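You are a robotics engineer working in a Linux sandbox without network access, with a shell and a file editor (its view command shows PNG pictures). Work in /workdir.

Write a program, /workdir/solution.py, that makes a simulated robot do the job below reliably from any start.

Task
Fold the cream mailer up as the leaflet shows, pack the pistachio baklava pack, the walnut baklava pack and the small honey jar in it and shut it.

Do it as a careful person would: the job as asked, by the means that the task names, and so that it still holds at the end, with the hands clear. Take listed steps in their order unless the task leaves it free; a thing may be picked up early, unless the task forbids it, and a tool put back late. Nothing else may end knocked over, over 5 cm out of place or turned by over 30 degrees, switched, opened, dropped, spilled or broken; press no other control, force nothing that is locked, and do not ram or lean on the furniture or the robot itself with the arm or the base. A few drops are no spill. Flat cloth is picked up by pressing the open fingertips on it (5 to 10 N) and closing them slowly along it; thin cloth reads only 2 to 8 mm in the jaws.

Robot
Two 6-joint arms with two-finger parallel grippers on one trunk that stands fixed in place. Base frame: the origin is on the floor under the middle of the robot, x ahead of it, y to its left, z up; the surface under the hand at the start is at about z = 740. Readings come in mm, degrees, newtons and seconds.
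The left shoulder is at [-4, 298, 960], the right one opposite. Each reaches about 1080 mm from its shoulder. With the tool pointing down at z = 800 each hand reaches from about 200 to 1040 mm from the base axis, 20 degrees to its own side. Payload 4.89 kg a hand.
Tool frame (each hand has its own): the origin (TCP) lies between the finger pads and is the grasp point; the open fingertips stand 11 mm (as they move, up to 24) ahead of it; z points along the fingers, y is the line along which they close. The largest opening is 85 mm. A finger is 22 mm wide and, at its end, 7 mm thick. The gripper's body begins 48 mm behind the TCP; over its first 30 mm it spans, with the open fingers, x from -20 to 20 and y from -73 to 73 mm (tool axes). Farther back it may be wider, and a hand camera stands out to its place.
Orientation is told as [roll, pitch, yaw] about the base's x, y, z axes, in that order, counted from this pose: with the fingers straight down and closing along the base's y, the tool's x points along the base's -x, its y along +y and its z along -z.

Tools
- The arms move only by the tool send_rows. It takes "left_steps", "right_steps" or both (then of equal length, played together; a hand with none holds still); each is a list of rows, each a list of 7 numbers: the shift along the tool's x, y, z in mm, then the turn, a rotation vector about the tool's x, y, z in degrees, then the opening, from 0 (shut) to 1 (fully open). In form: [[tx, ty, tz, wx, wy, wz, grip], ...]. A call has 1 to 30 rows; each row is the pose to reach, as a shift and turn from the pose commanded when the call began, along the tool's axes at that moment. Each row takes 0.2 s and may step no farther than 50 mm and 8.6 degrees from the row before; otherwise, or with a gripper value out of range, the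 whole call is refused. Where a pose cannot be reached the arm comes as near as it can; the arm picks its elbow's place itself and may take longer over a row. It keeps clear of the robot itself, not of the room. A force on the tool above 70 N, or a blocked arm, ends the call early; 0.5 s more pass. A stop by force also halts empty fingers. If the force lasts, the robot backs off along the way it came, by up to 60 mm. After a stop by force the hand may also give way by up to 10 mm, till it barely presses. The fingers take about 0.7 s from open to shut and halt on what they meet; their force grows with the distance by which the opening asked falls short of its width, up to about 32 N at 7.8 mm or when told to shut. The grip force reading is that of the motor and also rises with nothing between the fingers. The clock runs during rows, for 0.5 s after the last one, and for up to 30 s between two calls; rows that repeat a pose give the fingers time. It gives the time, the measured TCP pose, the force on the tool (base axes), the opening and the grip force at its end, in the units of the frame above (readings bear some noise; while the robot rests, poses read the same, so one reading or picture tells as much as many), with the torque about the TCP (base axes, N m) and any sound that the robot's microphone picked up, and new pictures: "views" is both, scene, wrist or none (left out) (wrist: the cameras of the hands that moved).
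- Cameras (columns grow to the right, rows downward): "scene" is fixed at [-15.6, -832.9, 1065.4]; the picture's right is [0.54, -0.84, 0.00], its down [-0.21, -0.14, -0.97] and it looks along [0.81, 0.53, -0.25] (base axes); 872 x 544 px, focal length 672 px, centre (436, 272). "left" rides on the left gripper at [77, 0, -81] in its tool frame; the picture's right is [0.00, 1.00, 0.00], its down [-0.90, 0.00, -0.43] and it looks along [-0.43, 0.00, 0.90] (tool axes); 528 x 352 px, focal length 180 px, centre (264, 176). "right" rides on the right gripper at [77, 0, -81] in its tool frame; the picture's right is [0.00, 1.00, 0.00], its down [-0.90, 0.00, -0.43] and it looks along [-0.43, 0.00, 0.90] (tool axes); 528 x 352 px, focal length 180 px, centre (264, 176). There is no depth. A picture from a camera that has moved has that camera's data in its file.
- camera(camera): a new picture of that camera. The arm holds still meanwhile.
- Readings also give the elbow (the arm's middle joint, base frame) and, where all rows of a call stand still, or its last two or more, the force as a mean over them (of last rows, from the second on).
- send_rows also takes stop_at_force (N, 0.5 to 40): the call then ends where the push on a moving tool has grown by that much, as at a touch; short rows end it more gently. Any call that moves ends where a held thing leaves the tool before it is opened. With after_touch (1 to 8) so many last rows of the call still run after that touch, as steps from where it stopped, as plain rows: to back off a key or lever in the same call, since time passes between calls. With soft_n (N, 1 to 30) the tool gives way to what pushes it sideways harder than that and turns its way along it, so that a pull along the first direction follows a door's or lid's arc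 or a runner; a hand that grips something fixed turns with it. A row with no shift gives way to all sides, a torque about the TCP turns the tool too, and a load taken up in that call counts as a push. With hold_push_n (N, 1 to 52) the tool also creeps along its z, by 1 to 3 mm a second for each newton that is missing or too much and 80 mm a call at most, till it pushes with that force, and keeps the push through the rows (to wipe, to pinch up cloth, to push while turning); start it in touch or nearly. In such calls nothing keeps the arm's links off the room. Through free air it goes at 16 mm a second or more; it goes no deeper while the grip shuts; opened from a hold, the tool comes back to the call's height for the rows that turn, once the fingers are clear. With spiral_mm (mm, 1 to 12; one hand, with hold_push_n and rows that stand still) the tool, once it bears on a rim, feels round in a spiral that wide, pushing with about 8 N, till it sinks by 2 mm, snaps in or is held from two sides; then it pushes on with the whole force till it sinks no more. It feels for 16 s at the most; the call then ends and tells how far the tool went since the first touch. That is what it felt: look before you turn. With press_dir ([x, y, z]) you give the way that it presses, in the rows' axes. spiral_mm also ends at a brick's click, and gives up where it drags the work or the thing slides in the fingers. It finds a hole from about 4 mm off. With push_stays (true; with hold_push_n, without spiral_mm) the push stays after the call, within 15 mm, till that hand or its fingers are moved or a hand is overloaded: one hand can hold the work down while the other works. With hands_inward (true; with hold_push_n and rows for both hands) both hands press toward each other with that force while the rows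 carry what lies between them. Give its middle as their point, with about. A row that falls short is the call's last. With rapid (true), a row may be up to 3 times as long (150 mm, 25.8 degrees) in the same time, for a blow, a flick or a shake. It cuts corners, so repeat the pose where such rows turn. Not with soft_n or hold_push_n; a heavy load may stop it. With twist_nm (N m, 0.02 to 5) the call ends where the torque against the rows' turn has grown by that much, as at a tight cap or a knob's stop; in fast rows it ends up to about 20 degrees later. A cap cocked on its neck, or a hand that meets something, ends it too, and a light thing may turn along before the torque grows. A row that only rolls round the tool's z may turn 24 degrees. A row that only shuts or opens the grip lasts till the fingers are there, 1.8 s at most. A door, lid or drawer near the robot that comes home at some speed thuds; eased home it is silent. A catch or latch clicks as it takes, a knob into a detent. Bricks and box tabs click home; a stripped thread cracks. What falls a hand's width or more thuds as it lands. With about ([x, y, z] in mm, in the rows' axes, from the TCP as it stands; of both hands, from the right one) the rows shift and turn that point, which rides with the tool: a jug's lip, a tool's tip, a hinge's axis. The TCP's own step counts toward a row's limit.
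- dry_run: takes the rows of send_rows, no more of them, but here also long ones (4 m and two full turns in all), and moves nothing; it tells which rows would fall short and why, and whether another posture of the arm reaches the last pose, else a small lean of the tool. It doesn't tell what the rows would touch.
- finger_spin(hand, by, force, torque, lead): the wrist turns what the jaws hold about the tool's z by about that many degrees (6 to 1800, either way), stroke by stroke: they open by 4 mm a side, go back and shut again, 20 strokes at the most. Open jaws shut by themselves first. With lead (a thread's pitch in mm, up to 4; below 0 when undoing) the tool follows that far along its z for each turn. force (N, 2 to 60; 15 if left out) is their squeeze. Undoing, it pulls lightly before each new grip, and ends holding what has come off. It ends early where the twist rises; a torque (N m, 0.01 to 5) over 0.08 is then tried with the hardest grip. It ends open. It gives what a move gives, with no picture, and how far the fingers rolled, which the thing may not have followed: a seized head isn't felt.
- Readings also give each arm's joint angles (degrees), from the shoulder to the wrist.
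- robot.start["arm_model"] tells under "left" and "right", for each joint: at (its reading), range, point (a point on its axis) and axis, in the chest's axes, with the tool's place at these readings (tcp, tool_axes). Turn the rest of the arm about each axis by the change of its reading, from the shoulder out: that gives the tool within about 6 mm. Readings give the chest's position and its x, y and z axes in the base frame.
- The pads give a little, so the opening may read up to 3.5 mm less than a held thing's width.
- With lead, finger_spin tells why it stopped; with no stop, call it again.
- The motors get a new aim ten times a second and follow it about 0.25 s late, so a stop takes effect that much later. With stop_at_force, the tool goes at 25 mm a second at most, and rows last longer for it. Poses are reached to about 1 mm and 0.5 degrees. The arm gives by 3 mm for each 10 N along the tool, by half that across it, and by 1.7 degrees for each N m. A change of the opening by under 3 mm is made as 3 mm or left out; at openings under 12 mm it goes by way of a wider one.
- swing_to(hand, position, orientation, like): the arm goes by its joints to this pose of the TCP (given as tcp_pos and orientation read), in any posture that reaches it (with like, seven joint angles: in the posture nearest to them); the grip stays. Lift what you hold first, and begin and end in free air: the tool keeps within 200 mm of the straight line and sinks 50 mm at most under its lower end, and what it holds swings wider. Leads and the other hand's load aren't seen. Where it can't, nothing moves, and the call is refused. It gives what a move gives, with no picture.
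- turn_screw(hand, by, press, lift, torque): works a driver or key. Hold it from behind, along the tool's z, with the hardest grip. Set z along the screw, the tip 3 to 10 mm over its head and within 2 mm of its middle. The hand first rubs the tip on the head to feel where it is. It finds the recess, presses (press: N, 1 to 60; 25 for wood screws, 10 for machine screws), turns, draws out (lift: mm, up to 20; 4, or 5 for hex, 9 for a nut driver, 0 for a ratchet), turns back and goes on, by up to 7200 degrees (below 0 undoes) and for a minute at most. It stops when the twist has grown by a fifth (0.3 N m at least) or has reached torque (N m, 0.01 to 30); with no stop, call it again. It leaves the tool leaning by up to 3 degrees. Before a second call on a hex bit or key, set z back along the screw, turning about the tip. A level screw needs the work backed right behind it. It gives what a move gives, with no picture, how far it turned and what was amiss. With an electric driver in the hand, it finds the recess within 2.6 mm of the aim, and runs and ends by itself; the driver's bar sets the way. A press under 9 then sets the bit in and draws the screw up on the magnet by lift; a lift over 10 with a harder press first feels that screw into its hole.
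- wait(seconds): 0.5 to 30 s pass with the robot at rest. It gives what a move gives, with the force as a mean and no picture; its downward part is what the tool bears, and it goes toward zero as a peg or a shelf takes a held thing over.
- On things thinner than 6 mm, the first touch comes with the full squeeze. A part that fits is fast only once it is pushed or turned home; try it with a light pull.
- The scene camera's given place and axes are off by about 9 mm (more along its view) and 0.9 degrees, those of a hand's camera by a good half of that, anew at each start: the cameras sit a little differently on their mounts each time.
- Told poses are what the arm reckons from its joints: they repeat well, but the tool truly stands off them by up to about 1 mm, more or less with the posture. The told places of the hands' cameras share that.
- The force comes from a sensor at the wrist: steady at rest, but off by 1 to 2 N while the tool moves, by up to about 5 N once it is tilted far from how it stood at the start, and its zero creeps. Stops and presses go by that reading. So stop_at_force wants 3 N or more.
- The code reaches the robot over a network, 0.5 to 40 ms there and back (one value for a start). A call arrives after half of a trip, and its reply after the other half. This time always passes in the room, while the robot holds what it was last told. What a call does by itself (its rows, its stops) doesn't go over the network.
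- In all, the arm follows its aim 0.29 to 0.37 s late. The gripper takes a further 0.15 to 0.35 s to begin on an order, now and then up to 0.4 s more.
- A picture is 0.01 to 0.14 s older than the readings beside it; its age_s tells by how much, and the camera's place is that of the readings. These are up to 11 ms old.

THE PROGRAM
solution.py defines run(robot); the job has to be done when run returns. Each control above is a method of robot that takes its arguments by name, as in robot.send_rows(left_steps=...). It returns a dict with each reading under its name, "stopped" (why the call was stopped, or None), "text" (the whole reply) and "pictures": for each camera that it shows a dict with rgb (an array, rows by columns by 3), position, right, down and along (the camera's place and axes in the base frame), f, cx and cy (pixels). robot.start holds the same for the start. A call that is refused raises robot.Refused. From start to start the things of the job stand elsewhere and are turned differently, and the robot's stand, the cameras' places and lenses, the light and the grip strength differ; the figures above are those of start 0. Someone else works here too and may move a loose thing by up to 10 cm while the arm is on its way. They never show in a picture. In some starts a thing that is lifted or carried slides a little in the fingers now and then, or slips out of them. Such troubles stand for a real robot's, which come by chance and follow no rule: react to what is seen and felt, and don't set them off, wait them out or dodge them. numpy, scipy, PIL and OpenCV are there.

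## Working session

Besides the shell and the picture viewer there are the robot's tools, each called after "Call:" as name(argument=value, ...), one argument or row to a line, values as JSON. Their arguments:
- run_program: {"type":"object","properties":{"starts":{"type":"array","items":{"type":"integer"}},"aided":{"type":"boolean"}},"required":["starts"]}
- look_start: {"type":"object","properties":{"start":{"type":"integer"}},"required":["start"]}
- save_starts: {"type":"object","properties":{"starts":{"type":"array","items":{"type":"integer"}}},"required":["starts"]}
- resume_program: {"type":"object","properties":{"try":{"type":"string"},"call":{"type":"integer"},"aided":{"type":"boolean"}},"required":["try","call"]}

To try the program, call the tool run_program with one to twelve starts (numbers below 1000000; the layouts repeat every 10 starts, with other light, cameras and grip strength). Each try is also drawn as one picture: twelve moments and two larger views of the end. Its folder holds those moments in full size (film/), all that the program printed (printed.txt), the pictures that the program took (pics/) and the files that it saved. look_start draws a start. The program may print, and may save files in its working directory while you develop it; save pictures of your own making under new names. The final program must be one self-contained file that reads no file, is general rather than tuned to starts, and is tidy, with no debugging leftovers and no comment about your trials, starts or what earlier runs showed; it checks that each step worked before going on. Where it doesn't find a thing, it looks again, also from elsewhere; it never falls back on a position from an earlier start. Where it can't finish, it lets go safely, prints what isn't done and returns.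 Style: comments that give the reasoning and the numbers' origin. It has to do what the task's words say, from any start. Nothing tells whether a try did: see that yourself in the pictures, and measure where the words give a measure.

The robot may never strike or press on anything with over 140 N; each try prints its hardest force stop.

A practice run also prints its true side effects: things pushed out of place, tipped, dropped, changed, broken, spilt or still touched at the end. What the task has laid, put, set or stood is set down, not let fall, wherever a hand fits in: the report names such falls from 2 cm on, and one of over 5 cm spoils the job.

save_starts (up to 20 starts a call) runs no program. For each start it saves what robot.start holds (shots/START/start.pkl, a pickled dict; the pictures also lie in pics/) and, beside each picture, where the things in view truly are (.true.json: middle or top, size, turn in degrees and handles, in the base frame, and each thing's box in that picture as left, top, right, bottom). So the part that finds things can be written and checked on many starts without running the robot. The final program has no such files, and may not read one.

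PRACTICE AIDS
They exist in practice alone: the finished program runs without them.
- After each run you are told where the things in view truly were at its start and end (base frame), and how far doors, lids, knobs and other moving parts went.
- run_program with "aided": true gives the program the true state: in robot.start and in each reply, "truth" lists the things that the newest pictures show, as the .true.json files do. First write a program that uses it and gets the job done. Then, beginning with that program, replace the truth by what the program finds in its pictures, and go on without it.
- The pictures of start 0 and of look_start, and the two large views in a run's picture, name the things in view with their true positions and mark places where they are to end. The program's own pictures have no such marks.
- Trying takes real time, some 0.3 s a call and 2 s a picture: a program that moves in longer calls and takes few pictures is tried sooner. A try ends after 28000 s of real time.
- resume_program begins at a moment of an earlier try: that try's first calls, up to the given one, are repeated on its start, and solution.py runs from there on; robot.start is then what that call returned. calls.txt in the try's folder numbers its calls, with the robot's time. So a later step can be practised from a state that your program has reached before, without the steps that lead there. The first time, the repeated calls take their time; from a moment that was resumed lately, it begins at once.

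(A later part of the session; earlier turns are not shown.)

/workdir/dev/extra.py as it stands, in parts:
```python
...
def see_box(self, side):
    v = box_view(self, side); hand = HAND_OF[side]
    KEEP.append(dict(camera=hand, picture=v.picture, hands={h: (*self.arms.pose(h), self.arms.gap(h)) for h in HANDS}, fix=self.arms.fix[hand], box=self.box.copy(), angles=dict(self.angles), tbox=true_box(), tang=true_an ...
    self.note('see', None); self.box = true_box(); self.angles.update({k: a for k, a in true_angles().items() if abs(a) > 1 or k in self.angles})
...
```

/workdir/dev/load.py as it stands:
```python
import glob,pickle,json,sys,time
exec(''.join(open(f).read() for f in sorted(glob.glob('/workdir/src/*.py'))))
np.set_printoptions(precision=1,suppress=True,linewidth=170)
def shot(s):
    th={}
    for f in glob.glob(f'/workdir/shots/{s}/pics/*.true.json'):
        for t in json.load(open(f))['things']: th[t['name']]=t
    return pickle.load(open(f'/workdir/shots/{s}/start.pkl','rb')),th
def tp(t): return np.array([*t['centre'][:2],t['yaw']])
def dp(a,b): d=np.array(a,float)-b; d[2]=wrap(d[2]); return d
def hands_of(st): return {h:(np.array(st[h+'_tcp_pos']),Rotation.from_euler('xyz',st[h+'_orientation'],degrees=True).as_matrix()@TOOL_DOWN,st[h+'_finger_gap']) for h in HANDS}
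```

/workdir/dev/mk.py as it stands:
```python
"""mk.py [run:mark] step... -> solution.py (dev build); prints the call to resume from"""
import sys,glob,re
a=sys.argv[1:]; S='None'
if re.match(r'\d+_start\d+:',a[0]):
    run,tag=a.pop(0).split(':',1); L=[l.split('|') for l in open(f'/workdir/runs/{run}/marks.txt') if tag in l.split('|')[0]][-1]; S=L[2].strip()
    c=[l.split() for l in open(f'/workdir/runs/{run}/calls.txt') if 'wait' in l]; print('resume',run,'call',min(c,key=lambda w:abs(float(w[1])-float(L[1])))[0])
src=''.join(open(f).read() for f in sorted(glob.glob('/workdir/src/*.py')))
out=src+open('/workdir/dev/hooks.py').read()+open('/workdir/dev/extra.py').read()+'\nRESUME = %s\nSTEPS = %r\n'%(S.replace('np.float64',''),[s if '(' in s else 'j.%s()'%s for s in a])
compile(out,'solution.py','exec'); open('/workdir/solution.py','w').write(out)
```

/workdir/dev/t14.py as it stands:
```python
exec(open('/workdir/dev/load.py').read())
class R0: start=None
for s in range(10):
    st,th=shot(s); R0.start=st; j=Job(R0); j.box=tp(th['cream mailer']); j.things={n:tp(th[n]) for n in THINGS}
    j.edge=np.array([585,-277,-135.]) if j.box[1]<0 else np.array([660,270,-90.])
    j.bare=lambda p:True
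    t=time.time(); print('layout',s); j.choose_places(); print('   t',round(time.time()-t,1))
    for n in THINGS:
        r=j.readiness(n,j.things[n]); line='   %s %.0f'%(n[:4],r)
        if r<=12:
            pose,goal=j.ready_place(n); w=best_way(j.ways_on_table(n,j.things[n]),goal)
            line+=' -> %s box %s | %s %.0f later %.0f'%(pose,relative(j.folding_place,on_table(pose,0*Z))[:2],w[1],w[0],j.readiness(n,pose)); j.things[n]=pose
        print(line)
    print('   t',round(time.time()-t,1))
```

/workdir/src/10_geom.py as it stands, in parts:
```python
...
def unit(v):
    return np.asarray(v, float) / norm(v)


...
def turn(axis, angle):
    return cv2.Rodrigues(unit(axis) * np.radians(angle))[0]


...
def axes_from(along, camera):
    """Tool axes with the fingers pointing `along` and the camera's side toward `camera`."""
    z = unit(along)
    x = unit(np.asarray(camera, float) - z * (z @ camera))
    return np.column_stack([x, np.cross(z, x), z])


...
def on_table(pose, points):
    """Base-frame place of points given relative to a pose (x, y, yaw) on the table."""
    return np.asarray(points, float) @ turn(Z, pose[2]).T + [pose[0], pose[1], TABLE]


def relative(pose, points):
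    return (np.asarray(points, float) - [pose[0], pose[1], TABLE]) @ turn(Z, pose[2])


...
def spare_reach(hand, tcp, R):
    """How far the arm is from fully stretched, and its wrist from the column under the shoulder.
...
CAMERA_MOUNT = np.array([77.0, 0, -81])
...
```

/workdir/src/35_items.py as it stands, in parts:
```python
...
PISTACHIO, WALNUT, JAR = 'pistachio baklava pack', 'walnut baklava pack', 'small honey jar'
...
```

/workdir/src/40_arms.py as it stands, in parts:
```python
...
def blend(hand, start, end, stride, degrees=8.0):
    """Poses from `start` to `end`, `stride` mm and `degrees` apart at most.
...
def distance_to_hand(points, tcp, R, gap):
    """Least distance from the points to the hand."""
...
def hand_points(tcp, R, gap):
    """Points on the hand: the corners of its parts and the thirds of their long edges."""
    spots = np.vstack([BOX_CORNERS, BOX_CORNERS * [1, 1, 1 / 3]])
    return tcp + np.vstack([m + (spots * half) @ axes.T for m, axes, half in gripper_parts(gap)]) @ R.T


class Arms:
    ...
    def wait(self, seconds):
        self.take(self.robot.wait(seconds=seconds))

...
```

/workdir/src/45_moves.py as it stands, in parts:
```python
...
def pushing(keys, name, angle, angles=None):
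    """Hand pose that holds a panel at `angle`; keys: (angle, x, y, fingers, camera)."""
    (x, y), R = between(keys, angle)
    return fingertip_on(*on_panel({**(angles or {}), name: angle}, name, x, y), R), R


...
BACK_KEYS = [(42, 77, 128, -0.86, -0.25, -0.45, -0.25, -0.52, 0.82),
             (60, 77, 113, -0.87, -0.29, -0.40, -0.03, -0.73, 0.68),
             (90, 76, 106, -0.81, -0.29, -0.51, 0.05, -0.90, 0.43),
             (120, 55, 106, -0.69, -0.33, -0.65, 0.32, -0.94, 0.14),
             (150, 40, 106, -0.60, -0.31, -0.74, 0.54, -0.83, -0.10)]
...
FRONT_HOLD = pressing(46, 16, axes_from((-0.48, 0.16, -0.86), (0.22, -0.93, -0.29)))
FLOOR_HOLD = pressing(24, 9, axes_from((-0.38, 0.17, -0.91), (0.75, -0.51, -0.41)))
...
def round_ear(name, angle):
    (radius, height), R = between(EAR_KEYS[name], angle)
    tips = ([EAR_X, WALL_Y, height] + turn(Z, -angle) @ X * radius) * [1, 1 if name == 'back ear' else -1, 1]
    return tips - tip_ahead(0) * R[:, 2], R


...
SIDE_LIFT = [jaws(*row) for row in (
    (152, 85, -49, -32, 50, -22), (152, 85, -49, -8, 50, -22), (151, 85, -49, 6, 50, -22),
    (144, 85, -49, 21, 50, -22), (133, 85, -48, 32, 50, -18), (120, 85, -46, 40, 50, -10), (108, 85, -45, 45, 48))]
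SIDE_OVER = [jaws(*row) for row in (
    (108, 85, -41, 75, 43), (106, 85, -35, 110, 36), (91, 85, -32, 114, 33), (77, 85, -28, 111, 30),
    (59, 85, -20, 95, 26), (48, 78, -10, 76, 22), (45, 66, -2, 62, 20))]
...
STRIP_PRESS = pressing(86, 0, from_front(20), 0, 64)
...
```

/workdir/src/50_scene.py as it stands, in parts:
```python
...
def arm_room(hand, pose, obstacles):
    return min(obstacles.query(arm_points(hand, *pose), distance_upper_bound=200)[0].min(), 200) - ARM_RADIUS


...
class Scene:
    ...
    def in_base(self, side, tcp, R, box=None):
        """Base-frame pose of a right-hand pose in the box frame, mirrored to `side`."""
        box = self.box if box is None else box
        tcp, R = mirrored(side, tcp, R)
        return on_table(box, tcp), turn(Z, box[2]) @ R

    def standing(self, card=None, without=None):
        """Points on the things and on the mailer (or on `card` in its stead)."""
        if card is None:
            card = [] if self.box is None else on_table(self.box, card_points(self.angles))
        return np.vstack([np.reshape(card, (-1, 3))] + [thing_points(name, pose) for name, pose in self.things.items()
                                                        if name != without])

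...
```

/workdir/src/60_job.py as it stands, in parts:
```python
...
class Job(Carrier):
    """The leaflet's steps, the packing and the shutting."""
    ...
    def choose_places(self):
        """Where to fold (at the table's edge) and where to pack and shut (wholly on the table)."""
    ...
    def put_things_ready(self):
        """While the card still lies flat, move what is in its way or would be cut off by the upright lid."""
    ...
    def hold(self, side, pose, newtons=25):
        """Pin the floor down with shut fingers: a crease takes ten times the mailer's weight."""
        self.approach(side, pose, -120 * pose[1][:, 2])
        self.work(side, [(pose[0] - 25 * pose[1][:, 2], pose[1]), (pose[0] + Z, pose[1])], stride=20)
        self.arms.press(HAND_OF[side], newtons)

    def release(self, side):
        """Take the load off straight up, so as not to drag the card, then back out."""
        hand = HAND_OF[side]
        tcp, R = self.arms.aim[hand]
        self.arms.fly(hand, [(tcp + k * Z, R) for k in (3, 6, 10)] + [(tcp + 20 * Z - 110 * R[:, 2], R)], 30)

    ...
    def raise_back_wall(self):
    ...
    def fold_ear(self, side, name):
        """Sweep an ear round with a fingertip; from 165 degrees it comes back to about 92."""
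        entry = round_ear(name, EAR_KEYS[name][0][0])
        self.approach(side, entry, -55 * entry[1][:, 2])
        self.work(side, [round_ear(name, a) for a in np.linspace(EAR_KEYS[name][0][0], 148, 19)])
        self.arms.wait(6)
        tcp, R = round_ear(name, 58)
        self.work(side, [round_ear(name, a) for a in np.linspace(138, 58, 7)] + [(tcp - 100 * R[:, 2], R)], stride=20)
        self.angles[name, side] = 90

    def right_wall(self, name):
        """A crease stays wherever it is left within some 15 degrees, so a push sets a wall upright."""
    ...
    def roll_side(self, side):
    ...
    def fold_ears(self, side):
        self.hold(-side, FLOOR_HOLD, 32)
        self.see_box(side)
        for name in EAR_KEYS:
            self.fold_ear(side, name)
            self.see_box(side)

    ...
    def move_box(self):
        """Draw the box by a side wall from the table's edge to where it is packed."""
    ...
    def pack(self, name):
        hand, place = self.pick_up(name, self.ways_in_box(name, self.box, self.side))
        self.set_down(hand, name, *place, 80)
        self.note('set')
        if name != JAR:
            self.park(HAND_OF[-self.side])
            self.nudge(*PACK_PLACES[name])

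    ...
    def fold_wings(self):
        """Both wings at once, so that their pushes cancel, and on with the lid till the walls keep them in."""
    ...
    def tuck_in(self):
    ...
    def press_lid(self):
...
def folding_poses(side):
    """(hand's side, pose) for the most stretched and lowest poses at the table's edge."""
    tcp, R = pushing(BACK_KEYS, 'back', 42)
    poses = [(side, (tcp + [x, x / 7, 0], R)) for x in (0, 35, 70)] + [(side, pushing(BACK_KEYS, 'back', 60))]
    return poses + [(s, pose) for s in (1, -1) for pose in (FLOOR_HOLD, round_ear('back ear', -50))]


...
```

Call:
run_program(
  starts=[8],
  aided=true,
)

```text
start 8: the program ran to its end; ended at 81 s after 42 calls; force stops 0; side effects: none; picture: runs/032_start8/film.png
truly, at the start (base frame, mm): cream mailer middle [699.0, -322.0, 741.0], turned -126.0 degrees; pistachio baklava pack middle [934.0, -87.0, 754.0], turned -95.0 degrees; cream mailer inside top [702.0, -324.0, 743.0], turned -126.0 degrees; walnut baklava pack middle [978.0, -278.0, 754.0], turned -11.0 degrees; small honey jar middle [618.0, -639.0, 756.0], turned -164.0 degrees; cream mailer right front ear middle [562.0, -365.0, 741.0], turned to -0.0 degrees (shut 90.0, open 0.0); cream mailer right inner wall middle [587.0, -477.0, 741.0], turned to 0.0 degrees (shut 90.0, open 0.0); cream mailer right wall top middle [607.0, -450.0, 741.0], turned to 0.0 degrees (shut 90.0, open 0.0); cream mailer right outer wall middle [626.0, -422.0, 741.0], turned to -0.0 degrees (shut 90.0, open 0.0); cream mailer left front ear middle [697.0, -178.0, 741.0], turned to -0.0 degrees (shut 90.0, open 0.0); cream mailer front wall middle [629.0, -271.0, 741.0], turned to 0.0 degrees (shut 90.0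, open 0.0); cream mailer right back ear middle [701.0, -465.0, 741.0], turned to 0.0 degrees (shut 90.0, open 0.0); cream mailer left wall top middle [791.0, -194.0, 741.0], turned to 0.0 degrees (shut 90.0, open 0.0); cream mailer left inner wall middle [811.0, -167.0, 741.0], turned to 0.0 degrees (shut 90.0, open 0.0); cream mailer left outer wall middle [772.0, -221.0, 741.0], turned to -0.0 degrees (shut 90.0, open 0.0)
truly, at the end (base frame, mm): cream mailer middle [699.0, -322.0, 741.0], turned -126.0 degrees; cream mailer inside top [702.0, -324.0, 743.0], turned -126.0 degrees; walnut baklava pack middle [537.0, -767.0, 754.0], turned -36.0 degrees; small honey jar middle [618.0, -639.0, 756.0], turned -164.0 degrees; tin of toffees middle [693.0, -976.0, 779.0], turned -147.0 degrees; cream mailer right inner wall middle [587.0, -477.0, 741.0], turned to 0.0 degrees (shut 90.0, open 0.0); cream mailer left front ear middle [697.0, -178.0, 741.0], turned to -0.0 degrees (shut 90.0, open 0.0); cream mailer right wall top middle [607.0, -450.0, 741.0], turned to 0.0 degrees (shut 90.0, open 0.0); cream mailer front wall middle [629.0, -271.0, 741.0], turned to 0.0 degrees (shut 90.0, open 0.0); cream mailer right back ear middle [701.0, -465.0, 741.0], turned to 0.0 degrees (shut 90.0, open 0.0); cream mailer left wall top middle [791.0, -194.0, 741.0], turned to 0.0 degrees (shut 90.0, open 0.0); cream mailer left inner wall middle [811.0, -167.0, 741.0], turned to 0.0 degrees (shut 90.0, open 0.0); cream mailer left outer wall middle [772.0, -221.0, 741.0], turned to -0.0 degrees (shut 90.0, open 0.0); cream mailer right outer wall middle [626.0, -422.0, 741.0], turned to -0.0 degrees (shut 90.0, open 0.0); cream mailer right lid wing middle [778.0, -508.0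, 741.0], turned to 0.0 degrees (shut 90.0, open 0.0); cream mailer right front ear middle [562.0, -365.0, 741.0], turned to -0.0 degrees (shut 90.0, open 0.0)
truly, parts that move: cream mailer right front ear turns from 90 (shut) to 0 (open) degrees: -0 at the start, -0 to -0 on the way, -0 at the end; cream mailer right inner wall turns from 90 (shut) to 0 (open) degrees: 0 at the start, 0 to 0 on the way, 0 at the end; cream mailer right wall top turns from 90 (shut) to 0 (open) degrees: 0 at the start, 0 to 0 on the way, 0 at the end; cream mailer right outer wall turns from 90 (shut) to 0 (open) degrees: -0 at the start, -0 to -0 on the way, -0 at the end; cream mailer left front ear turns from 90 (shut) to 0 (open) degrees: -0 at the start, -0 to -0 on the way, -0 at the end; cream mailer front wall turns from 90 (shut) to 0 (open) degrees: 0 at the start, 0 to 0 on the way, 0 at the end; cream mailer right back ear turns from 90 (shut) to 0 (open) degrees: 0 at the start, 0 to 0 on the way, 0 at the end; cream mailer left wall top turns from 90 (shut) to 0 (open) degrees: 0 at the start, 0 to 0 on the way, 0 at the end
place (array([ 580.5, -329.9, -134.9]), 1) (31.566817454438024, 40)
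place (array([ 682. , -346.5, -104.9]), 1) (27.511852795800678, 40)
ready? pistachio baklava pack -10.967036148556918
  to [ 439.5 -669.5  -33.3] [340. 140.   0.]
  pick pistachio baklava pack right 14.785883438484523 [ 0.   0.5 -0.9]
  seen (array([934. , -84.8,  85.3]), np.float64(0.9516806722689075)) [-1.2  1.8 -0.2]
  gap 43.9 12.8
   ! stopped in row 7 (right hand): the force on the tool changed by as much as was asked; the commanded pose now lies on the row's line, as far along as the tool got
  down [0.5 0.  0.5] [ 0.  -0.4 -0.1]
ready? pistachio baklava pack 69.64891873024675
ready? walnut baklava pack -10.44358461673543
  to [ 538.6 -768.4  -36.1] [340. 280.   0.]
  pick walnut baklava pack right 61.30652952354689 [ 0.5 -0.1 -0.9]
  seen (array([ 979.4, -278.4,  168.7]), np.float64(0.948713999691976)) [ 0.3 -1.2 -0.1]
  gap 43.9 12.5
   ! stopped in row 7 (right hand): the force on the tool changed by as much as was asked; the commanded pose now lies on the row's line, as far along as the tool got
  down [ 0.1  0.4 -0.7] [-0.6 -0.4 -0.4]
ready? walnut baklava pack 69.72181785172458
ready? small honey jar 68.30364343950178
```

View /workdir/runs/032_start8/film.png

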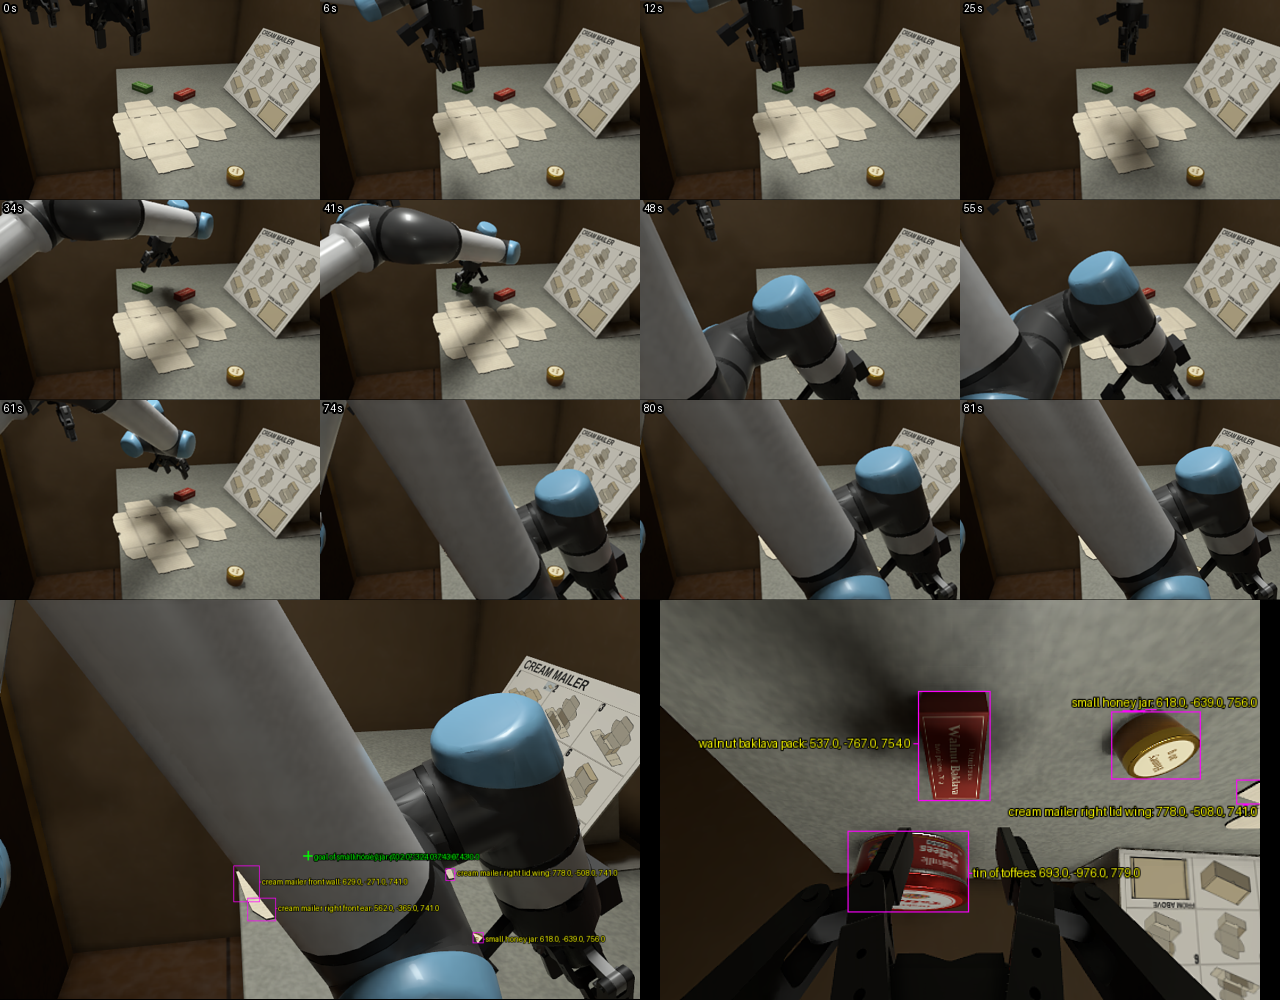

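```bash
cd /workdir && cat > dev/steps.sh <<'EOF'
S1="j.choose_places(); j.put_things_ready()"
S2="bring_to_edge"
S3="j.raise_back_wall(); j.see_box(j.side)"
S4="raise_front_wall"
S5="j.fold_ears(-j.side); j.release(j.side); j.fold_ears(j.side); j.right_wall('back'); j.right_wall('front')"
S6="j.roll_side(j.side); j.see_box(j.side); j.release(-j.side); j.hold(j.side, FLOOR_HOLD, 32); j.see_box(-j.side); j.roll_side(-j.side); j.release(j.side); j.see_box(j.side)"
S7="j.move_box(); j.see_box(j.side)"
S8="j.pack(PISTACHIO); j.see_box(j.side)"
S9="j.pack(WALNUT); j.see_box(j.side)"
S10="j.pack(JAR); j.see_box(j.side)"
S11="j.fold_wings(); j.see_box(j.side)"
S12="j.tuck_in()"
S13="j.press_lid(); j.see_box(j.side)"
EOF
. dev/steps.sh; python3 dev/mk.py 032_start8:choose "$S2" "$S3" "$S4" "$S5" "$S6" "$S7" "$S8" "$S9" "$S10" "$S11"
```

```text
resume 032_start8 call 42
```

Call:
resume_program(
  try="032_start8",
  call=42,
  aided=true,
)

```text
start 8: the program ran to its end; ended at 257 s after 77 calls; force stops 0; side effects: gift box is still touched; picture: runs/033_start8/film.png
truly, at the start (base frame, mm): cream mailer middle [699.0, -322.0, 741.0], turned -126.0 degrees; pistachio baklava pack middle [934.0, -87.0, 754.0], turned -95.0 degrees; cream mailer inside top [702.0, -324.0, 743.0], turned -126.0 degrees; walnut baklava pack middle [978.0, -278.0, 754.0], turned -11.0 degrees; small honey jar middle [618.0, -639.0, 756.0], turned -164.0 degrees; cream mailer right front ear middle [562.0, -365.0, 741.0], turned to -0.0 degrees (shut 90.0, open 0.0); cream mailer right inner wall middle [587.0, -477.0, 741.0], turned to 0.0 degrees (shut 90.0, open 0.0); cream mailer right wall top middle [607.0, -450.0, 741.0], turned to 0.0 degrees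 (shut 90.0, open 0.0); cream mailer right outer wall middle [626.0, -422.0, 741.0], turned to -0.0 degrees (shut 90.0, open 0.0); cream mailer left front ear middle [697.0, -178.0, 741.0], turned to -0.0 degrees (shut 90.0, open 0.0); cream mailer front wall middle [629.0, -271.0, 741.0], turned to 0.0 degrees (shut 90.0, open 0.0); cream mailer right back ear middle [701.0, -465.0, 741.0], turned to 0.0 degrees (shut 90.0, open 0.0); cream mailer left wall top middle [791.0, -194.0, 741.0], turned to 0.0 degrees (shut 90.0, open 0.0); cream mailer left inner wall middle [811.0, -167.0, 741.0], turned to 0.0 degrees (shut 90.0, open 0.0); cream mailer left outer wall middle [772.0, -221.0, 741.0], turned to -0.0 degrees (shut 90.0, open 0.0)
truly, at the end (base frame, mm): cream mailer middle [578.0, -328.0, 741.0], turned -136.0 degrees; pistachio baklava pack middle [437.0, -668.0, 754.0], turned 147.0 degrees; cream mailer inside top [581.0, -331.0, 743.0], turned -136.0 degrees; walnut baklava pack middle [537.0, -767.0, 754.0], turned -36.0 degrees; small honey jar middle [618.0, -639.0, 756.0], turned -164.0 degrees; cream mailer back wall middle [621.0, -374.0, 772.0], turned to 78.4 degrees (shut 90.0, open 0.0); cream mailer front wall middle [537.0, -286.0, 772.0], turned to 85.6 degrees (shut 90.0, open 0.0); cream mailer left back ear middle [668.0, -295.0, 775.0], turned to 94.3 degrees (shut 90.0, open 0.0); cream mailer left front ear middle [617.0, -244.0, 772.0], turned to 97.3 degrees (shut 90.0, open 0.0); cream mailer left outer wall middle [668.0, -243.0, 741.0], turned to 0.0 degrees (shut 90.0, open 0.0); cream mailer lid middle [639.0, -393.0, 852.0], turned to -9.7 degrees (shut 90.0, open 0.0); cream mailer left wall top middle [692.0, -220.0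, 742.0], turned to 0.1 degrees (shut 90.0, open 0.0); cream mailer left lid wing middle [715.0, -321.0, 853.0], turned to 0.0 degrees (shut 90.0, open 0.0); cream mailer right outer wall middle [488.0, -414.0, 742.0], turned to 0.0 degrees (shut 90.0, open 0.0); cream mailer right back ear middle [545.0, -458.0, 768.0], turned to -21.3 degrees (shut 90.0, open 0.0); cream mailer right front ear middle [448.0, -354.0, 770.0], turned to -30.5 degrees (shut 90.0, open 0.0)
truly, parts that move: cream mailer right front ear turns from 90 (shut) to 0 (open) degrees: -0 at the start, -56.8 to 0.1 on the way, -30.5 at the end; cream mailer right inner wall turns from 90 (shut) to 0 (open) degrees: 0 at the start, -0.1 to 0 on the way, 0 at the end; cream mailer right wall top turns from 90 (shut) to 0 (open) degrees: 0 at the start, 0 to 0.6 on the way, 0.4 at the end; cream mailer right outer wall turns from 90 (shut) to 0 (open) degrees: -0 at the start, -0.1 to 0.1 on the way, 0 at the end; cream mailer left front ear turns from 90 (shut) to 0 (open) degrees: -0 at the start, -56.8 to 165 on the way, 97.3 at the end; cream mailer front wall turns from 90 (shut) to 0 (open) degrees: 0 at the start, 0 to 154.4 on the way, 85.6 at the end; cream mailer right back ear turns from 90 (shut) to 0 (open) degrees: 0 at the start, -42.5 to 0.1 on the way, -21.3 at the end; cream mailer left wall top turns from 90 (shut) to 0 (open) degrees: 0 at the start, 0 to 0.1 on the way, 0.1 at the end
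  change [-119.2   -8.2   -9.1]
  agreed 0.19480519480519481
  change [-10.3  -2.2   1.6]
  agreed 0.22402597402597402
  change [0.4 0.4 0.9]
  agreed 0.21103896103896103
  change [1.5 0.9 0.8]
  agreed 0.2012987012987013
  change [0.9 1.4 0.3]
  agreed 0.19805194805194806
  change [0.5 1.2 0.2]
slid [ 0.3 -0.7 -0.2] -33.17908575790715 -32.292666968530796
tipped L -1.0 -0.0 3.1 R 0.2 -0.2 -1.0 | [ 0. -8.  0.] 35 back=-1
under L 0.6 -0.1 3.5 R 0.8 0.1 -1.1 | [ 0. -8.  0.] 35 
laid L 3.8 -0.6 11.3 R 1.1 0.9 -2.4 | [ 0. -4.  0.] 19 wR=13 back=9 lid=4
held L 2.3 2.6 26.7 R 2.0 0.6 -1.2 | [ 0. -2.  0.] 9 wR=20 back=23 lid=6
  peak L 0.1 0.4 27.1 R 6.1 5.6 14.4 | [-1. -3.  0.]  beR=-42 wR=8 back=150 lid=-24
rest L 0.4 -0.4 28.4 R 0.6 -0.3 -1.5 | [-1. -3.  0.]  beR=-21 back=87 lid=-10
see L -0.1 0.6 0.1 R 0.7 0.3 -0.9 | [ 0. -5. -1.]  
see L -0.6 -1.5 -0.7 R 4.6 -2.7 29.8 | [0. 0. 0.]  back=86 beL=-21
  peak L -1.0 -5.2 6.8 R 2.6 2.9 30.3 | [-1.  2.  0.]  feL=-57 front=154 feR=-57
see L -0.5 -1.2 -1.0 R 2.5 2.0 30.7 | [-1.  2.  0.]  feL=-31 front=92 feR=-31
see L -0.7 -1.1 -0.8 R 2.2 -3.9 32.4 | [ 1. -1.  0.]  back=86
see L -0.7 -1.0 -0.8 R 2.3 -2.9 32.1 | [0. 0. 0.]  back=78 beL=94
see L -0.3 -0.6 -1.3 R 2.0 -2.5 32.2 | [0. 0. 0.]  feL=97 front=86
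see L 0.9 -11.0 30.8 R 1.0 -0.1 -1.3 | [0. 0. 0.]  
TROUBLE j.fold_ears(-j.side); j.release(j.side); j.fold_ears(j.side); j.right_wall('back'); j.right_wall('front') the right hand finds no free way
```

```bash
cd /workdir && cat > dev/t16.py <<'EOF'
exec(open('/workdir/dev/load.py').read())
class R0: start=None
st,th=shot(8); R0.start=st; j=Job(R0)
K=pickle.load(open('runs/033_start8/keep.pkl','rb'))[-1]
S=eval(open('runs/033_start8/marks.txt').readlines()[-1].split('|')[2])
j.box=K['tbox']; j.angles={**K['angles'],**K['tang']}; j.edge=K['edge']; j.things={n:np.array(p) for n,p in S['things'].items()}
H=K['hands']; entry=round_ear('back ear',-50); end=j.in_base(1,entry[0]-55*entry[1][:,2],entry[1]); start=H['right'][:2]
ob=cKDTree(np.vstack([j.standing(),hand_points(*H['left'])]))
for p in blend('right',start,end,18)[::2]+[end]:
    print(relative(j.box,p[0]),[ (g,round(distance_to_hand(ob.data,*p,g))) for g in (0,85)],round(arm_room('right',p,ob)),round(spare_reach('right',*p)),round(hand_points(*p,85)[:,2].min()-740))
EOF
python3 dev/t16.py
```

```text
[119.2 -76.3 188.3] [(0, 80), (85, 80)] 140 -11 172
[130.  -49.2 168.6] [(0, 80), (85, 80)] 140 -27 151
[140.7 -22.1 148.9] [(0, 80), (85, 75)] 140 -37 131
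[151.4   5.  129.2] [(0, 53), (85, 58)] 140 -40 110
[162.2  32.  109.5] [(0, 33), (85, 55)] 140 -34 89
[172.9  59.1  89.8] [(0, 29), (85, 29)] 140 -24 68
[178.3  72.6  80. ] [(0, 31), (85, 20)] 140 -18 57
```

```bash
cd /workdir && cat > dev/t17.py <<'EOF'
exec(open('/workdir/dev/load.py').read())
class R0: start=None
st,th=shot(8); R0.start=st; j=Job(R0); j.edge=np.array([585,-277,-135.])
here=relative(j.edge,np.array([607,-300,740]))[0]
def off(p,o): return p[0]+o,p[1]
e=round_ear('back ear',-50); u=pushing(BACK_KEYS,'back',42); f=round_ear('front ear',-62)
eye=np.array([190,-170,220.]); R=axes_from(unit(np.array([20,10,35])-eye),-Z)@turn(Y,18)
both={'ear':e,'ear off':off(e,-55*e[1][:,2]),'ear out':off(round_ear('back ear',58),-100*round_ear('back ear',58)[1][:,2]),'fear':f,'fear off':off(f,-55*f[1][:,2]),'hold':FLOOR_HOLD,'hold off':off(FLOOR_HOLD,-120*FLOOR_HOLD[1][:,2]),'lift':SIDE_LIFT[0],'lift off':off(SIDE_LIFT[0],np.array([-10,-35,10])),'over':SIDE_OVER[1],'strip':STRIP_PRESS,'view':(eye-R@CAMERA_MOUNT,R)}
one={'under':u,'under off':off(u,np.array([110,10,40])),'b60':pushing(BACK_KEYS,'back',60),'b68off':off(pushing(BACK_KEYS,'back',68),np.array([90,30,60])),'fhold':off(FRONT_HOLD,-120*FRONT_HOLD[1][:,2])}
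for x in (-90,-60,-30,0,30):
    box=np.r_[on_table(j.edge,[here+x,32,0])[:2],-135]
    print(x,box,'\n  R',{k:round(spare_reach('right',*j.in_base(1,*p[:2],box))) for k,p in {**both,**one}.items()},'\n  L',{k:round(spare_reach('left',*j.in_base(-1,*p[:2],box))) for k,p in both.items()})
EOF
python3 dev/t17.py | tr -d "'"
```

```text
-90 [ 670.8 -236.5 -135. ] 
  R {ear: 123, ear off: 84, ear out: 80, fear: 159, fear off: 161, hold: 236, hold off: 199, lift: 142, lift off: 151, over: 146, strip: 242, view: 111, under: 258, under off: 241, b60: 247, b68off: 253, fhold: 152} 
  L {ear: 13, ear off: 36, ear out: 92, fear: 156, fear off: 157, hold: 59, hold off: 62, lift: 212, lift off: 250, over: 186, strip: 99, view: 179}
-60 [ 649.6 -257.7 -135. ] 
  R {ear: 100, ear off: 60, ear out: 54, fear: 130, fear off: 133, hold: 209, hold off: 173, lift: 110, lift off: 119, over: 116, strip: 215, view: 84, under: 247, under off: 238, b60: 237, b68off: 249, fhold: 128} 
  L {ear: 19, ear off: 44, ear out: 100, fear: 160, fear off: 161, hold: 61, hold off: 66, lift: 215, lift off: 253, over: 190, strip: 100, view: 185}
-30 [ 628.3 -278.9 -135. ] 
  R {ear: 77, ear off: 37, ear out: 29, fear: 101, fear off: 106, hold: 183, hold off: 149, lift: 79, lift off: 87, over: 87, strip: 188, view: 57, under: 238, under off: 237, b60: 230, b68off: 247, fhold: 105} 
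  L {ear: 25, ear off: 51, ear out: 106, fear: 162, fear off: 164, hold: 62, hold off: 69, lift: 217, lift off: 255, over: 193, strip: 101, view: 191}
0 [ 607.1 -300.1 -135. ] 
  R {ear: 56, ear off: 14, ear out: 5, fear: 73, fear off: 78, hold: 157, hold off: 125, lift: 47, lift off: 55, over: 58, strip: 161, view: 30, under: 232, under off: 237, b60: 225, b68off: 246, fhold: 83} 
  L {ear: 29, ear off: 56, ear out: 112, fear: 164, fear off: 166, hold: 62, hold off: 71, lift: 218, lift off: 255, over: 194, strip: 100, view: 195}
30 [ 585.9 -321.3 -135. ] 
  R {ear: 36, ear off: -6, ear out: -17, fear: 45, fear off: 52, hold: 132, hold off: 102, lift: 16, lift off: 22, over: 29, strip: 135, view: 6, under: 228, under off: 239, b60: 221, b68off: 247, fhold: 63} 
  L {ear: 33, ear off: 61, ear out: 116, fear: 164, fear off: 166, hold: 61, hold off: 72, lift: 217, lift off: 254, over: 195, strip: 98, view: 198}
```

```bash
cd /workdir && python3 - <<'EOF'
s=open('src/60_job.py').read()
s=s.replace('''    return poses + [(s, pose) for s in (1, -1) for pose in (FLOOR_HOLD, round_ear('back ear', -50))]''','''    tcp, R = round_ear('back ear', 58)
    return poses + [(s, pose) for s in (1, -1)
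                    for pose in (FLOOR_HOLD, SIDE_LIFT[0], round_ear('back ear', -50), (tcp - 100 * R[:, 2], R))]''')
s=s.replace("self.arms.wait(6)","self.arms.wait(2)")
open('src/60_job.py','w').write(s)
EOF
python3 dev/t14.py | grep -v "   t " | sed 's/np.float64//g; s/\(\.[0-9]\)[0-9]*/\1/g' | grep -E "layout|place" | paste - - - ; . dev/steps.sh; python3 dev/mk.py survey "$S1" "$S2" "$S3" "$S4" "$S5" "$S6" "$S7" "$S8" "$S9" "$S10" "$S11"
```

```text
layout 0	place (array([ 625.3, -282. , -135. ]), 1) (25.5, (38.8))	place (array([ 684.4, -341.1, -105. ]), 1) (28.4, 40)
layout 1	place (array([ 626.4, -280.8, -135. ]), 1) (25.3, (13.5))	place (array([ 716.8, -314.6, -100. ]), 1) (29.8, 40)
layout 2	place (array([692., 137., -90.]), 1) (61.4, (5.5))	place (array([ 765.,   77., -110.]), 1) (57.8, 40)
layout 3	place (array([ 631.5, -275.8, -135. ]), 1) (24.1, (20.0))	place (array([ 676.4, -349. , -105. ]), 1) (29.5, 40)
layout 4	place (array([ 630.6, -276.6, -135. ]), 1) (24.3, (0.9))	place (array([ 675.6, -349.9, -105. ]), 1) (29.4, 40)
layout 5	place (array([ 636.2, -271.1, -135. ]), 1) (23.0, (25.5))	place (array([ 681.2, -344.3, -105. ]), 1) (29.1, 40)
layout 6	place (array([692., 158., -90.]), -1) (53.7, (11.0))	place (array([736.5, 158. , -90. ]), -1) (96.2, 40)
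layout 7	place (array([692., 209., -90.]), -1) (42.0, (25.3))	place (array([736.5, 209. , -90. ]), -1) (90.1, 40)
layout 8	place (array([ 628. , -279.3, -135. ]), 1) (24.9, (34.1))	place (array([ 672.9, -352.5, -105. ]), 1) (29.0, 40)
layout 9	place (array([692., 271., -90.]), -1) (24.4, (20.4))	place (array([736.5, 251. , -90. ]), -1) (61.2, (37.3))
```

Call:
run_program(
  starts=[8],
  aided=true,
)

```text
start 8: the program ran to its end; ended at 534 s after 287 calls; force stops 0; side effects: none; picture: runs/034_start8/film.png
truly, at the start (base frame, mm): cream mailer middle [699.0, -322.0, 741.0], turned -126.0 degrees; pistachio baklava pack middle [934.0, -87.0, 754.0], turned -95.0 degrees; cream mailer inside top [702.0, -324.0, 743.0], turned -126.0 degrees; walnut baklava pack middle [978.0, -278.0, 754.0], turned -11.0 degrees; small honey jar middle [618.0, -639.0, 756.0], turned -164.0 degrees; cream mailer right front ear middle [562.0, -365.0, 741.0], turned to -0.0 degrees (shut 90.0, open 0.0); cream mailer right inner wall middle [587.0, -477.0, 741.0], turned to 0.0 degrees (shut 90.0, open 0.0); cream mailer right wall top middle [607.0, -450.0, 741.0], turned to 0.0 degrees (shut 90.0, open 0.0); cream mailer right outer wall middle [626.0, -422.0, 741.0], turned to -0.0 degrees (shut 90.0, open 0.0); cream mailer left front ear middle [697.0, -178.0, 741.0], turned to -0.0 degrees (shut 90.0, open 0.0); cream mailer front wall middle [629.0, -271.0, 741.0], turned to 0.0 degrees (shut 90.0, open 0.0); cream mailer right back ear middle [701.0, -465.0, 741.0], turned to 0.0 degrees (shut 90.0, open 0.0); cream mailer left wall top middle [791.0, -194.0, 741.0], turned to 0.0 degrees (shut 90.0, open 0.0); cream mailer left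 inner wall middle [811.0, -167.0, 741.0], turned to 0.0 degrees (shut 90.0, open 0.0); cream mailer left outer wall middle [772.0, -221.0, 741.0], turned to -0.0 degrees (shut 90.0, open 0.0)
truly, at the end (base frame, mm): cream mailer middle [737.0, -287.0, 741.0], turned -100.0 degrees; pistachio baklava pack middle [745.0, -240.0, 757.0], turned 170.0 degrees; walnut baklava pack middle [739.0, -283.0, 757.0], turned -10.0 degrees; small honey jar middle [618.0, -639.0, 756.0], turned -164.0 degrees; cream mailer left lid wing middle [820.0, -195.0, 858.0], turned to 0.0 degrees (shut 90.0, open 0.0); cream mailer left wall top middle [754.0, -198.0, 802.0], turned to 94.5 degrees (shut 90.0, open 0.0); cream mailer left front ear middle [723.0, -192.0, 770.0], turned to 89.5 degrees (shut 90.0, open 0.0); cream mailer right wall top middle [721.0, -375.0, 802.0], turned to 92.8 degrees (shut 90.0, open 0.0); cream mailer left outer wall middle [754.0, -195.0, 772.0], turned to 89.6 degrees (shut 90.0, open 0.0); cream mailer left inner wall middle [753.0, -202.0, 772.0], turned to 84.8 degrees (shut 90.0, open 0.0); cream mailer right outer wall middle [721.0, -379.0, 772.0], turned to 89.6 degrees (shut 90.0, open 0.0); cream mailer tuck flap middle [813.0, -300.0, 938.0], turned to -0.0 degrees (shut 90.0, open 0.0); cream mailer right lid wing middle [780.0, -400.0, 858.0], turned to 7.7 degrees (shut 90.0, open 0.0); cream mailer right inner wall middle [722.0, -372.0, 772.0], turned to 86.5 degrees (shut 90.0, open 0.0); cream mailer left back ear middle [785.0, -204.0, 771.0], turned to 89.5 degrees (shut 90.0, open 0.0); cream mailer lid middle [802.0, -298.0, 857.0], turned to -7.9 degrees (shut 90.0, open 0.0)
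truly, parts that move: cream mailer right front ear turns from 90 (shut) to 0 (open) degrees: -0 at the start, -54.3 to 165.6 on the way, 89.5 at the end; cream mailer right inner wall turns from 90 (shut) to 0 (open) degrees: 0 at the start, -0.2 to 109.2 on the way, 86.5 at the end; cream mailer right wall top turns from 90 (shut) to 0 (open) degrees: 0 at the start, 0 to 98.5 on the way, 92.8 at the end; cream mailer right outer wall turns from 90 (shut) to 0 (open) degrees: -0 at the start, -0 to 90.4 on the way, 89.6 at the end; cream mailer left front ear turns from 90 (shut) to 0 (open) degrees: -0 at the start, -54.3 to 165.7 on the way, 89.5 at the end; cream mailer front wall turns from 90 (shut) to 0 (open) degrees: 0 at the start, 0 to 153.6 on the way, 90.6 at the end; cream mailer right back ear turns from 90 (shut) to 0 (open) degrees: 0 at the start, -35.1 to 160.4 on the way, 89.5 at the end; cream mailer left wall top turns from 90 (shut) to 0 (open) degrees: 0 at the start, -0.1 to 99 on the way, 94.5 at the end
udge L 1.8 -5.0 31.4 R 1.0 3.1 -1.0 | [0. 0. 0.]  back=92
  after L 1.3 -4.7 31.2 R -0.2 0.1 -1.8 | [0. 0. 0.]  back=87
  nudge L 1.1 -4.1 31.0 R 2.0 -4.6 -0.6 | [0. 0. 0.]  front=92
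  after L 0.8 -4.0 30.9 R 0.1 0.2 -1.4 | [0. 0. 0.]  
   ! stopped in row 20 (right hand): the held thing left the tool; the commanded pose is now the measured one
pinched 9.7 L 1.0 -3.1 31.3 R 2.2 0.9 6.2 | [0. 0. 1.]  iR=109 feR=90 tR=71 oR=90 front=91
   ! heard: click, click
click, click
pressed L 0.7 -2.3 30.8 R -2.1 -2.8 24.0 | [-1.  1.  1.]  iR=86 tR=95 back=88
see L 0.6 -3.1 31.3 R 0.6 -0.0 -1.5 | [-1.  1.  1.]  
see L 0.0 -0.8 -0.7 R 3.4 -4.0 32.2 | [ 0. -1.  0.]  
pinched 9.7 L -5.5 0.1 2.7 R 2.9 -2.3 32.3 | [-1.  1. -1.]  feL=90 tL=72 iL=108 oL=90
   ! heard: click, click
click, click
pressed L 11.1 -2.9 23.2 R 0.4 -0.8 31.7 | [-1.  1. -1.]  back=89 tL=94 iL=85
see L 0.3 0.0 -0.5 R 0.7 -0.6 -1.2 | [ 0.  0. -1.]  
see L 0.2 -0.3 -0.2 R 0.1 0.3 -1.5 | [-1.  0.  0.]  tR=93
  pick pistachio baklava pack right 69.65495187305532 [ 0.  0. -1.]
  seen (array([ 473.1, -605.7,  156.7]), np.float64(0.9355224356419861)) [-3.1  1.1  0.7]
  gap 44.3 12.8
   ! stopped in row 7 (right hand): the force on the tool changed by as much as was asked; the commanded pose now lies on the row's line, as far along as the tool got
  down [ 0.2  0.1 -0.3] [ 0.1  0.8 -0.2]
set L 0.0 0.0 -0.4 R -0.5 -0.3 -1.1 | [0. 0. 0.]  
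nudged L -0.4 0.1 0.0 R 0.8 -0.2 -0.7 | [-9.  0.  0.]  
see L -0.5 -0.1 0.0 R -0.1 -0.1 -1.1 | [-9.  0.  0.]  
  pick walnut baklava pack right 69.71588898729473 [ 0.  0. -1.]
  seen (array([ 515. , -731.3,  145.5]), np.float64(0.9448802976383047)) [-1.5  1.1 -0.3]
  gap 43.9 12.7
   ! stopped in row 7 (right hand): the force on the tool changed by as much as was asked; the commanded pose now lies on the row's line, as far along as the tool got
  down [0.3 0.1 0.2] [0.5 0.9 0. ]
set L -0.0 0.1 -0.2 R -1.3 -0.3 -0.8 | [0. 0. 0.]  
nudged L -0.2 0.2 0.3 R 0.4 -0.4 -0.9 | [-3. -1.  0.]  
see L -0.1 0.5 -0.1 R -0.3 -0.1 -1.4 | [-3. -1.  0.]  
  pick small honey jar right 68.32370982590183 [ 0.  0. -1.]
  pick small honey jar right 68.32370982590183 [ 0.  0. -1.]
  pick small honey jar right 68.32370982590183 [ 0.  0. -1.]
  pick small honey jar right 68.32370982590183 [ 0.  0. -1.]
  pick small honey jar right 68.32370982590183 [ 0.  0. -1.]
  pick small honey jar right 68.32370982590183 [ 0.  0. -1.]
TROUBLE j.pack(JAR); j.see_box(j.side) the small honey jar cannot be picked up
```

```bash
cd /workdir; head -c 2500 runs/034_start8/printed.txt | cut -c1-150 | grep -v stopped; ls runs/034_start8/pics | grep png | tail -22 | tr '\n' ' '; cat dev/sheet.py
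```

```text
place (array([ 630.1, -280.4, -135. ]), 1) (22.553480899445276, np.float64(34.937581903209676))
place (array([ 734.6, -300.1, -100. ]), 1) (28.522750463100806, 40)
ready? pistachio baklava pack -11.783888128004225
  to [ 474.5 -605.7  -24.1] [340. 120.   0.]
  pick pistachio baklava pack right 13.54116822421618 [ 0.   0.5 -0.9]
  seen (array([934.2, -84.6,  85.1]), np.float64(0.9544472984338418)) [-1.7  2.2 -0.7]
  gap 43.9 13.3
  down [ 0.  -0.6  0.5] [-0.8 -0.7 -0.3]
ready? pistachio baklava pack 69.65495187305532
ready? walnut baklava pack -20.71929807542542
  to [ 516.9 -732.9  -34.4] [400. 240.   0.]
  pick walnut baklava pack right 61.279461925583554 [ 0.5 -0.1 -0.9]
  seen (array([ 980.2, -278.6,  168. ]), np.float64(0.9549006622516556)) [ 0.1 -1.6 -1.5]
  gap 43.9 12.9
  down [-0.3  0.4  0.2] [-0.5  0.1  0.7]
ready? walnut baklava pack 69.71588898729473
ready? small honey jar 68.3009063243143
  change [-69.6  41.3  -9.1]
  agreed 0.16558441558441558
  change [-7.9  3.5  3.5]
  agreed 0.16233766233766234
  change [-4.4  0.7  2.2]
  agreed 0.16558441558441558
  change [-2.4  0.3  1.5]
  agreed 0.17532467532467533
  change [-2.1  0.2  1.4]
  agreed 0.16558441558441558
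  change [-1.   0.6  0.8]
  agreed 0.17532467532467533
  change [-0.4  0.8  0.5]
slid [ 0.4 -1.3 -0.6] -34.78190520511958 -31.73530676309043
tipped L 0.4 0.1 1.9 R 0.4 -0.1 -0.8 | [ 1. -9.  0.] 36 back=-1
under L 0.5 -0.2 1.8 R 0.8 0.0 -1.5 | [ 1. -9.  0.] 35 
laid L 3.3 -0.4 11.9 R 0.8 0.9 -2.9 | [ 1. -5.  0.] 20 wR=12 back=9 lid=4
held L 2.4 3.1 26.3 R 1.9 0.4 -1.5 | [ 1. -4.  0.] 9 wR=21 back=21 lid=6
  peak L 1.5 1.9 28.0 R 4.3 3.4 17.6 | [ 0. -5.  0.]  beR=-35 wR=8 back=149 lid=-22
rest L 1.3 1.5 29.0 R 0.4 -0.1 -1.2 | [ 0. -5.  0.]  beR=-17 back=86 beL=-17 lid=-8
see L 0.1 0.6 0.0 R 0.9 0.2 -1.0 | [ -6. -13.  -1.]  
see L -0.7 -1.3 -0.7 R 5.1 -5.0 30.8 | [-1.  1.  0.]  
  peak L -1.1 -4.2 7.2 R 3.7 0.2 31.2 | [ 0.  3. -1.]  feR=-54 front=154 feL=-54 back=85
see L -0.6 -1.4 -0.9 R 4.7 1.1 31.2 | [ 0.  3. -1.]  feR=-29 front=91 feL=-29
see L -0.9 -1.2 -0.9 R 4.1 -4.0 31.2 | [ 1. -1.  0.]  
see L -0.5 -0.7 -0.9 R 3.3 -3.4 31.2 | [-1.  1.  0.]  back=78 beL=9
246_right.png 257_scene.png 262_scene.png 266_right.png 270_right.png 273_right.png 276_right.png 279_right.png 282_right.png 286_right.png 289_right.png 292_right.png 295_right.png 298_right.png 301_right.png 304_right.png 307_right.png 310_right.png 314_right.png 317_right.png 320_right.png 323_right.png """sheet.py run pattern first last step x0 y0 x1 y1 cols zoom"""
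import sys,glob
from PIL import Image,ImageDraw
a=sys.argv; F=sorted(glob.glob(f'/workdir/runs/{a[1]}/pics/*{a[2]}.png'))[int(a[3]):(int(a[4]) or None):int(a[5])]
b=tuple(map(int,a[6:10])); c=int(a[10]); z=float(a[11]); w,h=int((b[2]-b[0])*z),int((b[3]-b[1])*z)
W=Image.new('RGB',(w*c,h*-(-len(F)//c)))
for i,f in enumerate(F):
    im=Image.open(f).crop(b).resize((w,h),Image.LANCZOS); ImageDraw.Draw(im).text((2,2),f.split('/')[-1][:3],fill='yellow'); W.paste(im,(i%c*w,i//c*h))
W.save('/workdir/view/a.png'); print(W.size)
```

```bash
cd /workdir && python3 dev/sheet.py 034_start8 right -19 -13 1 0 0 528 352 3 0.85
```

```text
(1344, 598)
```

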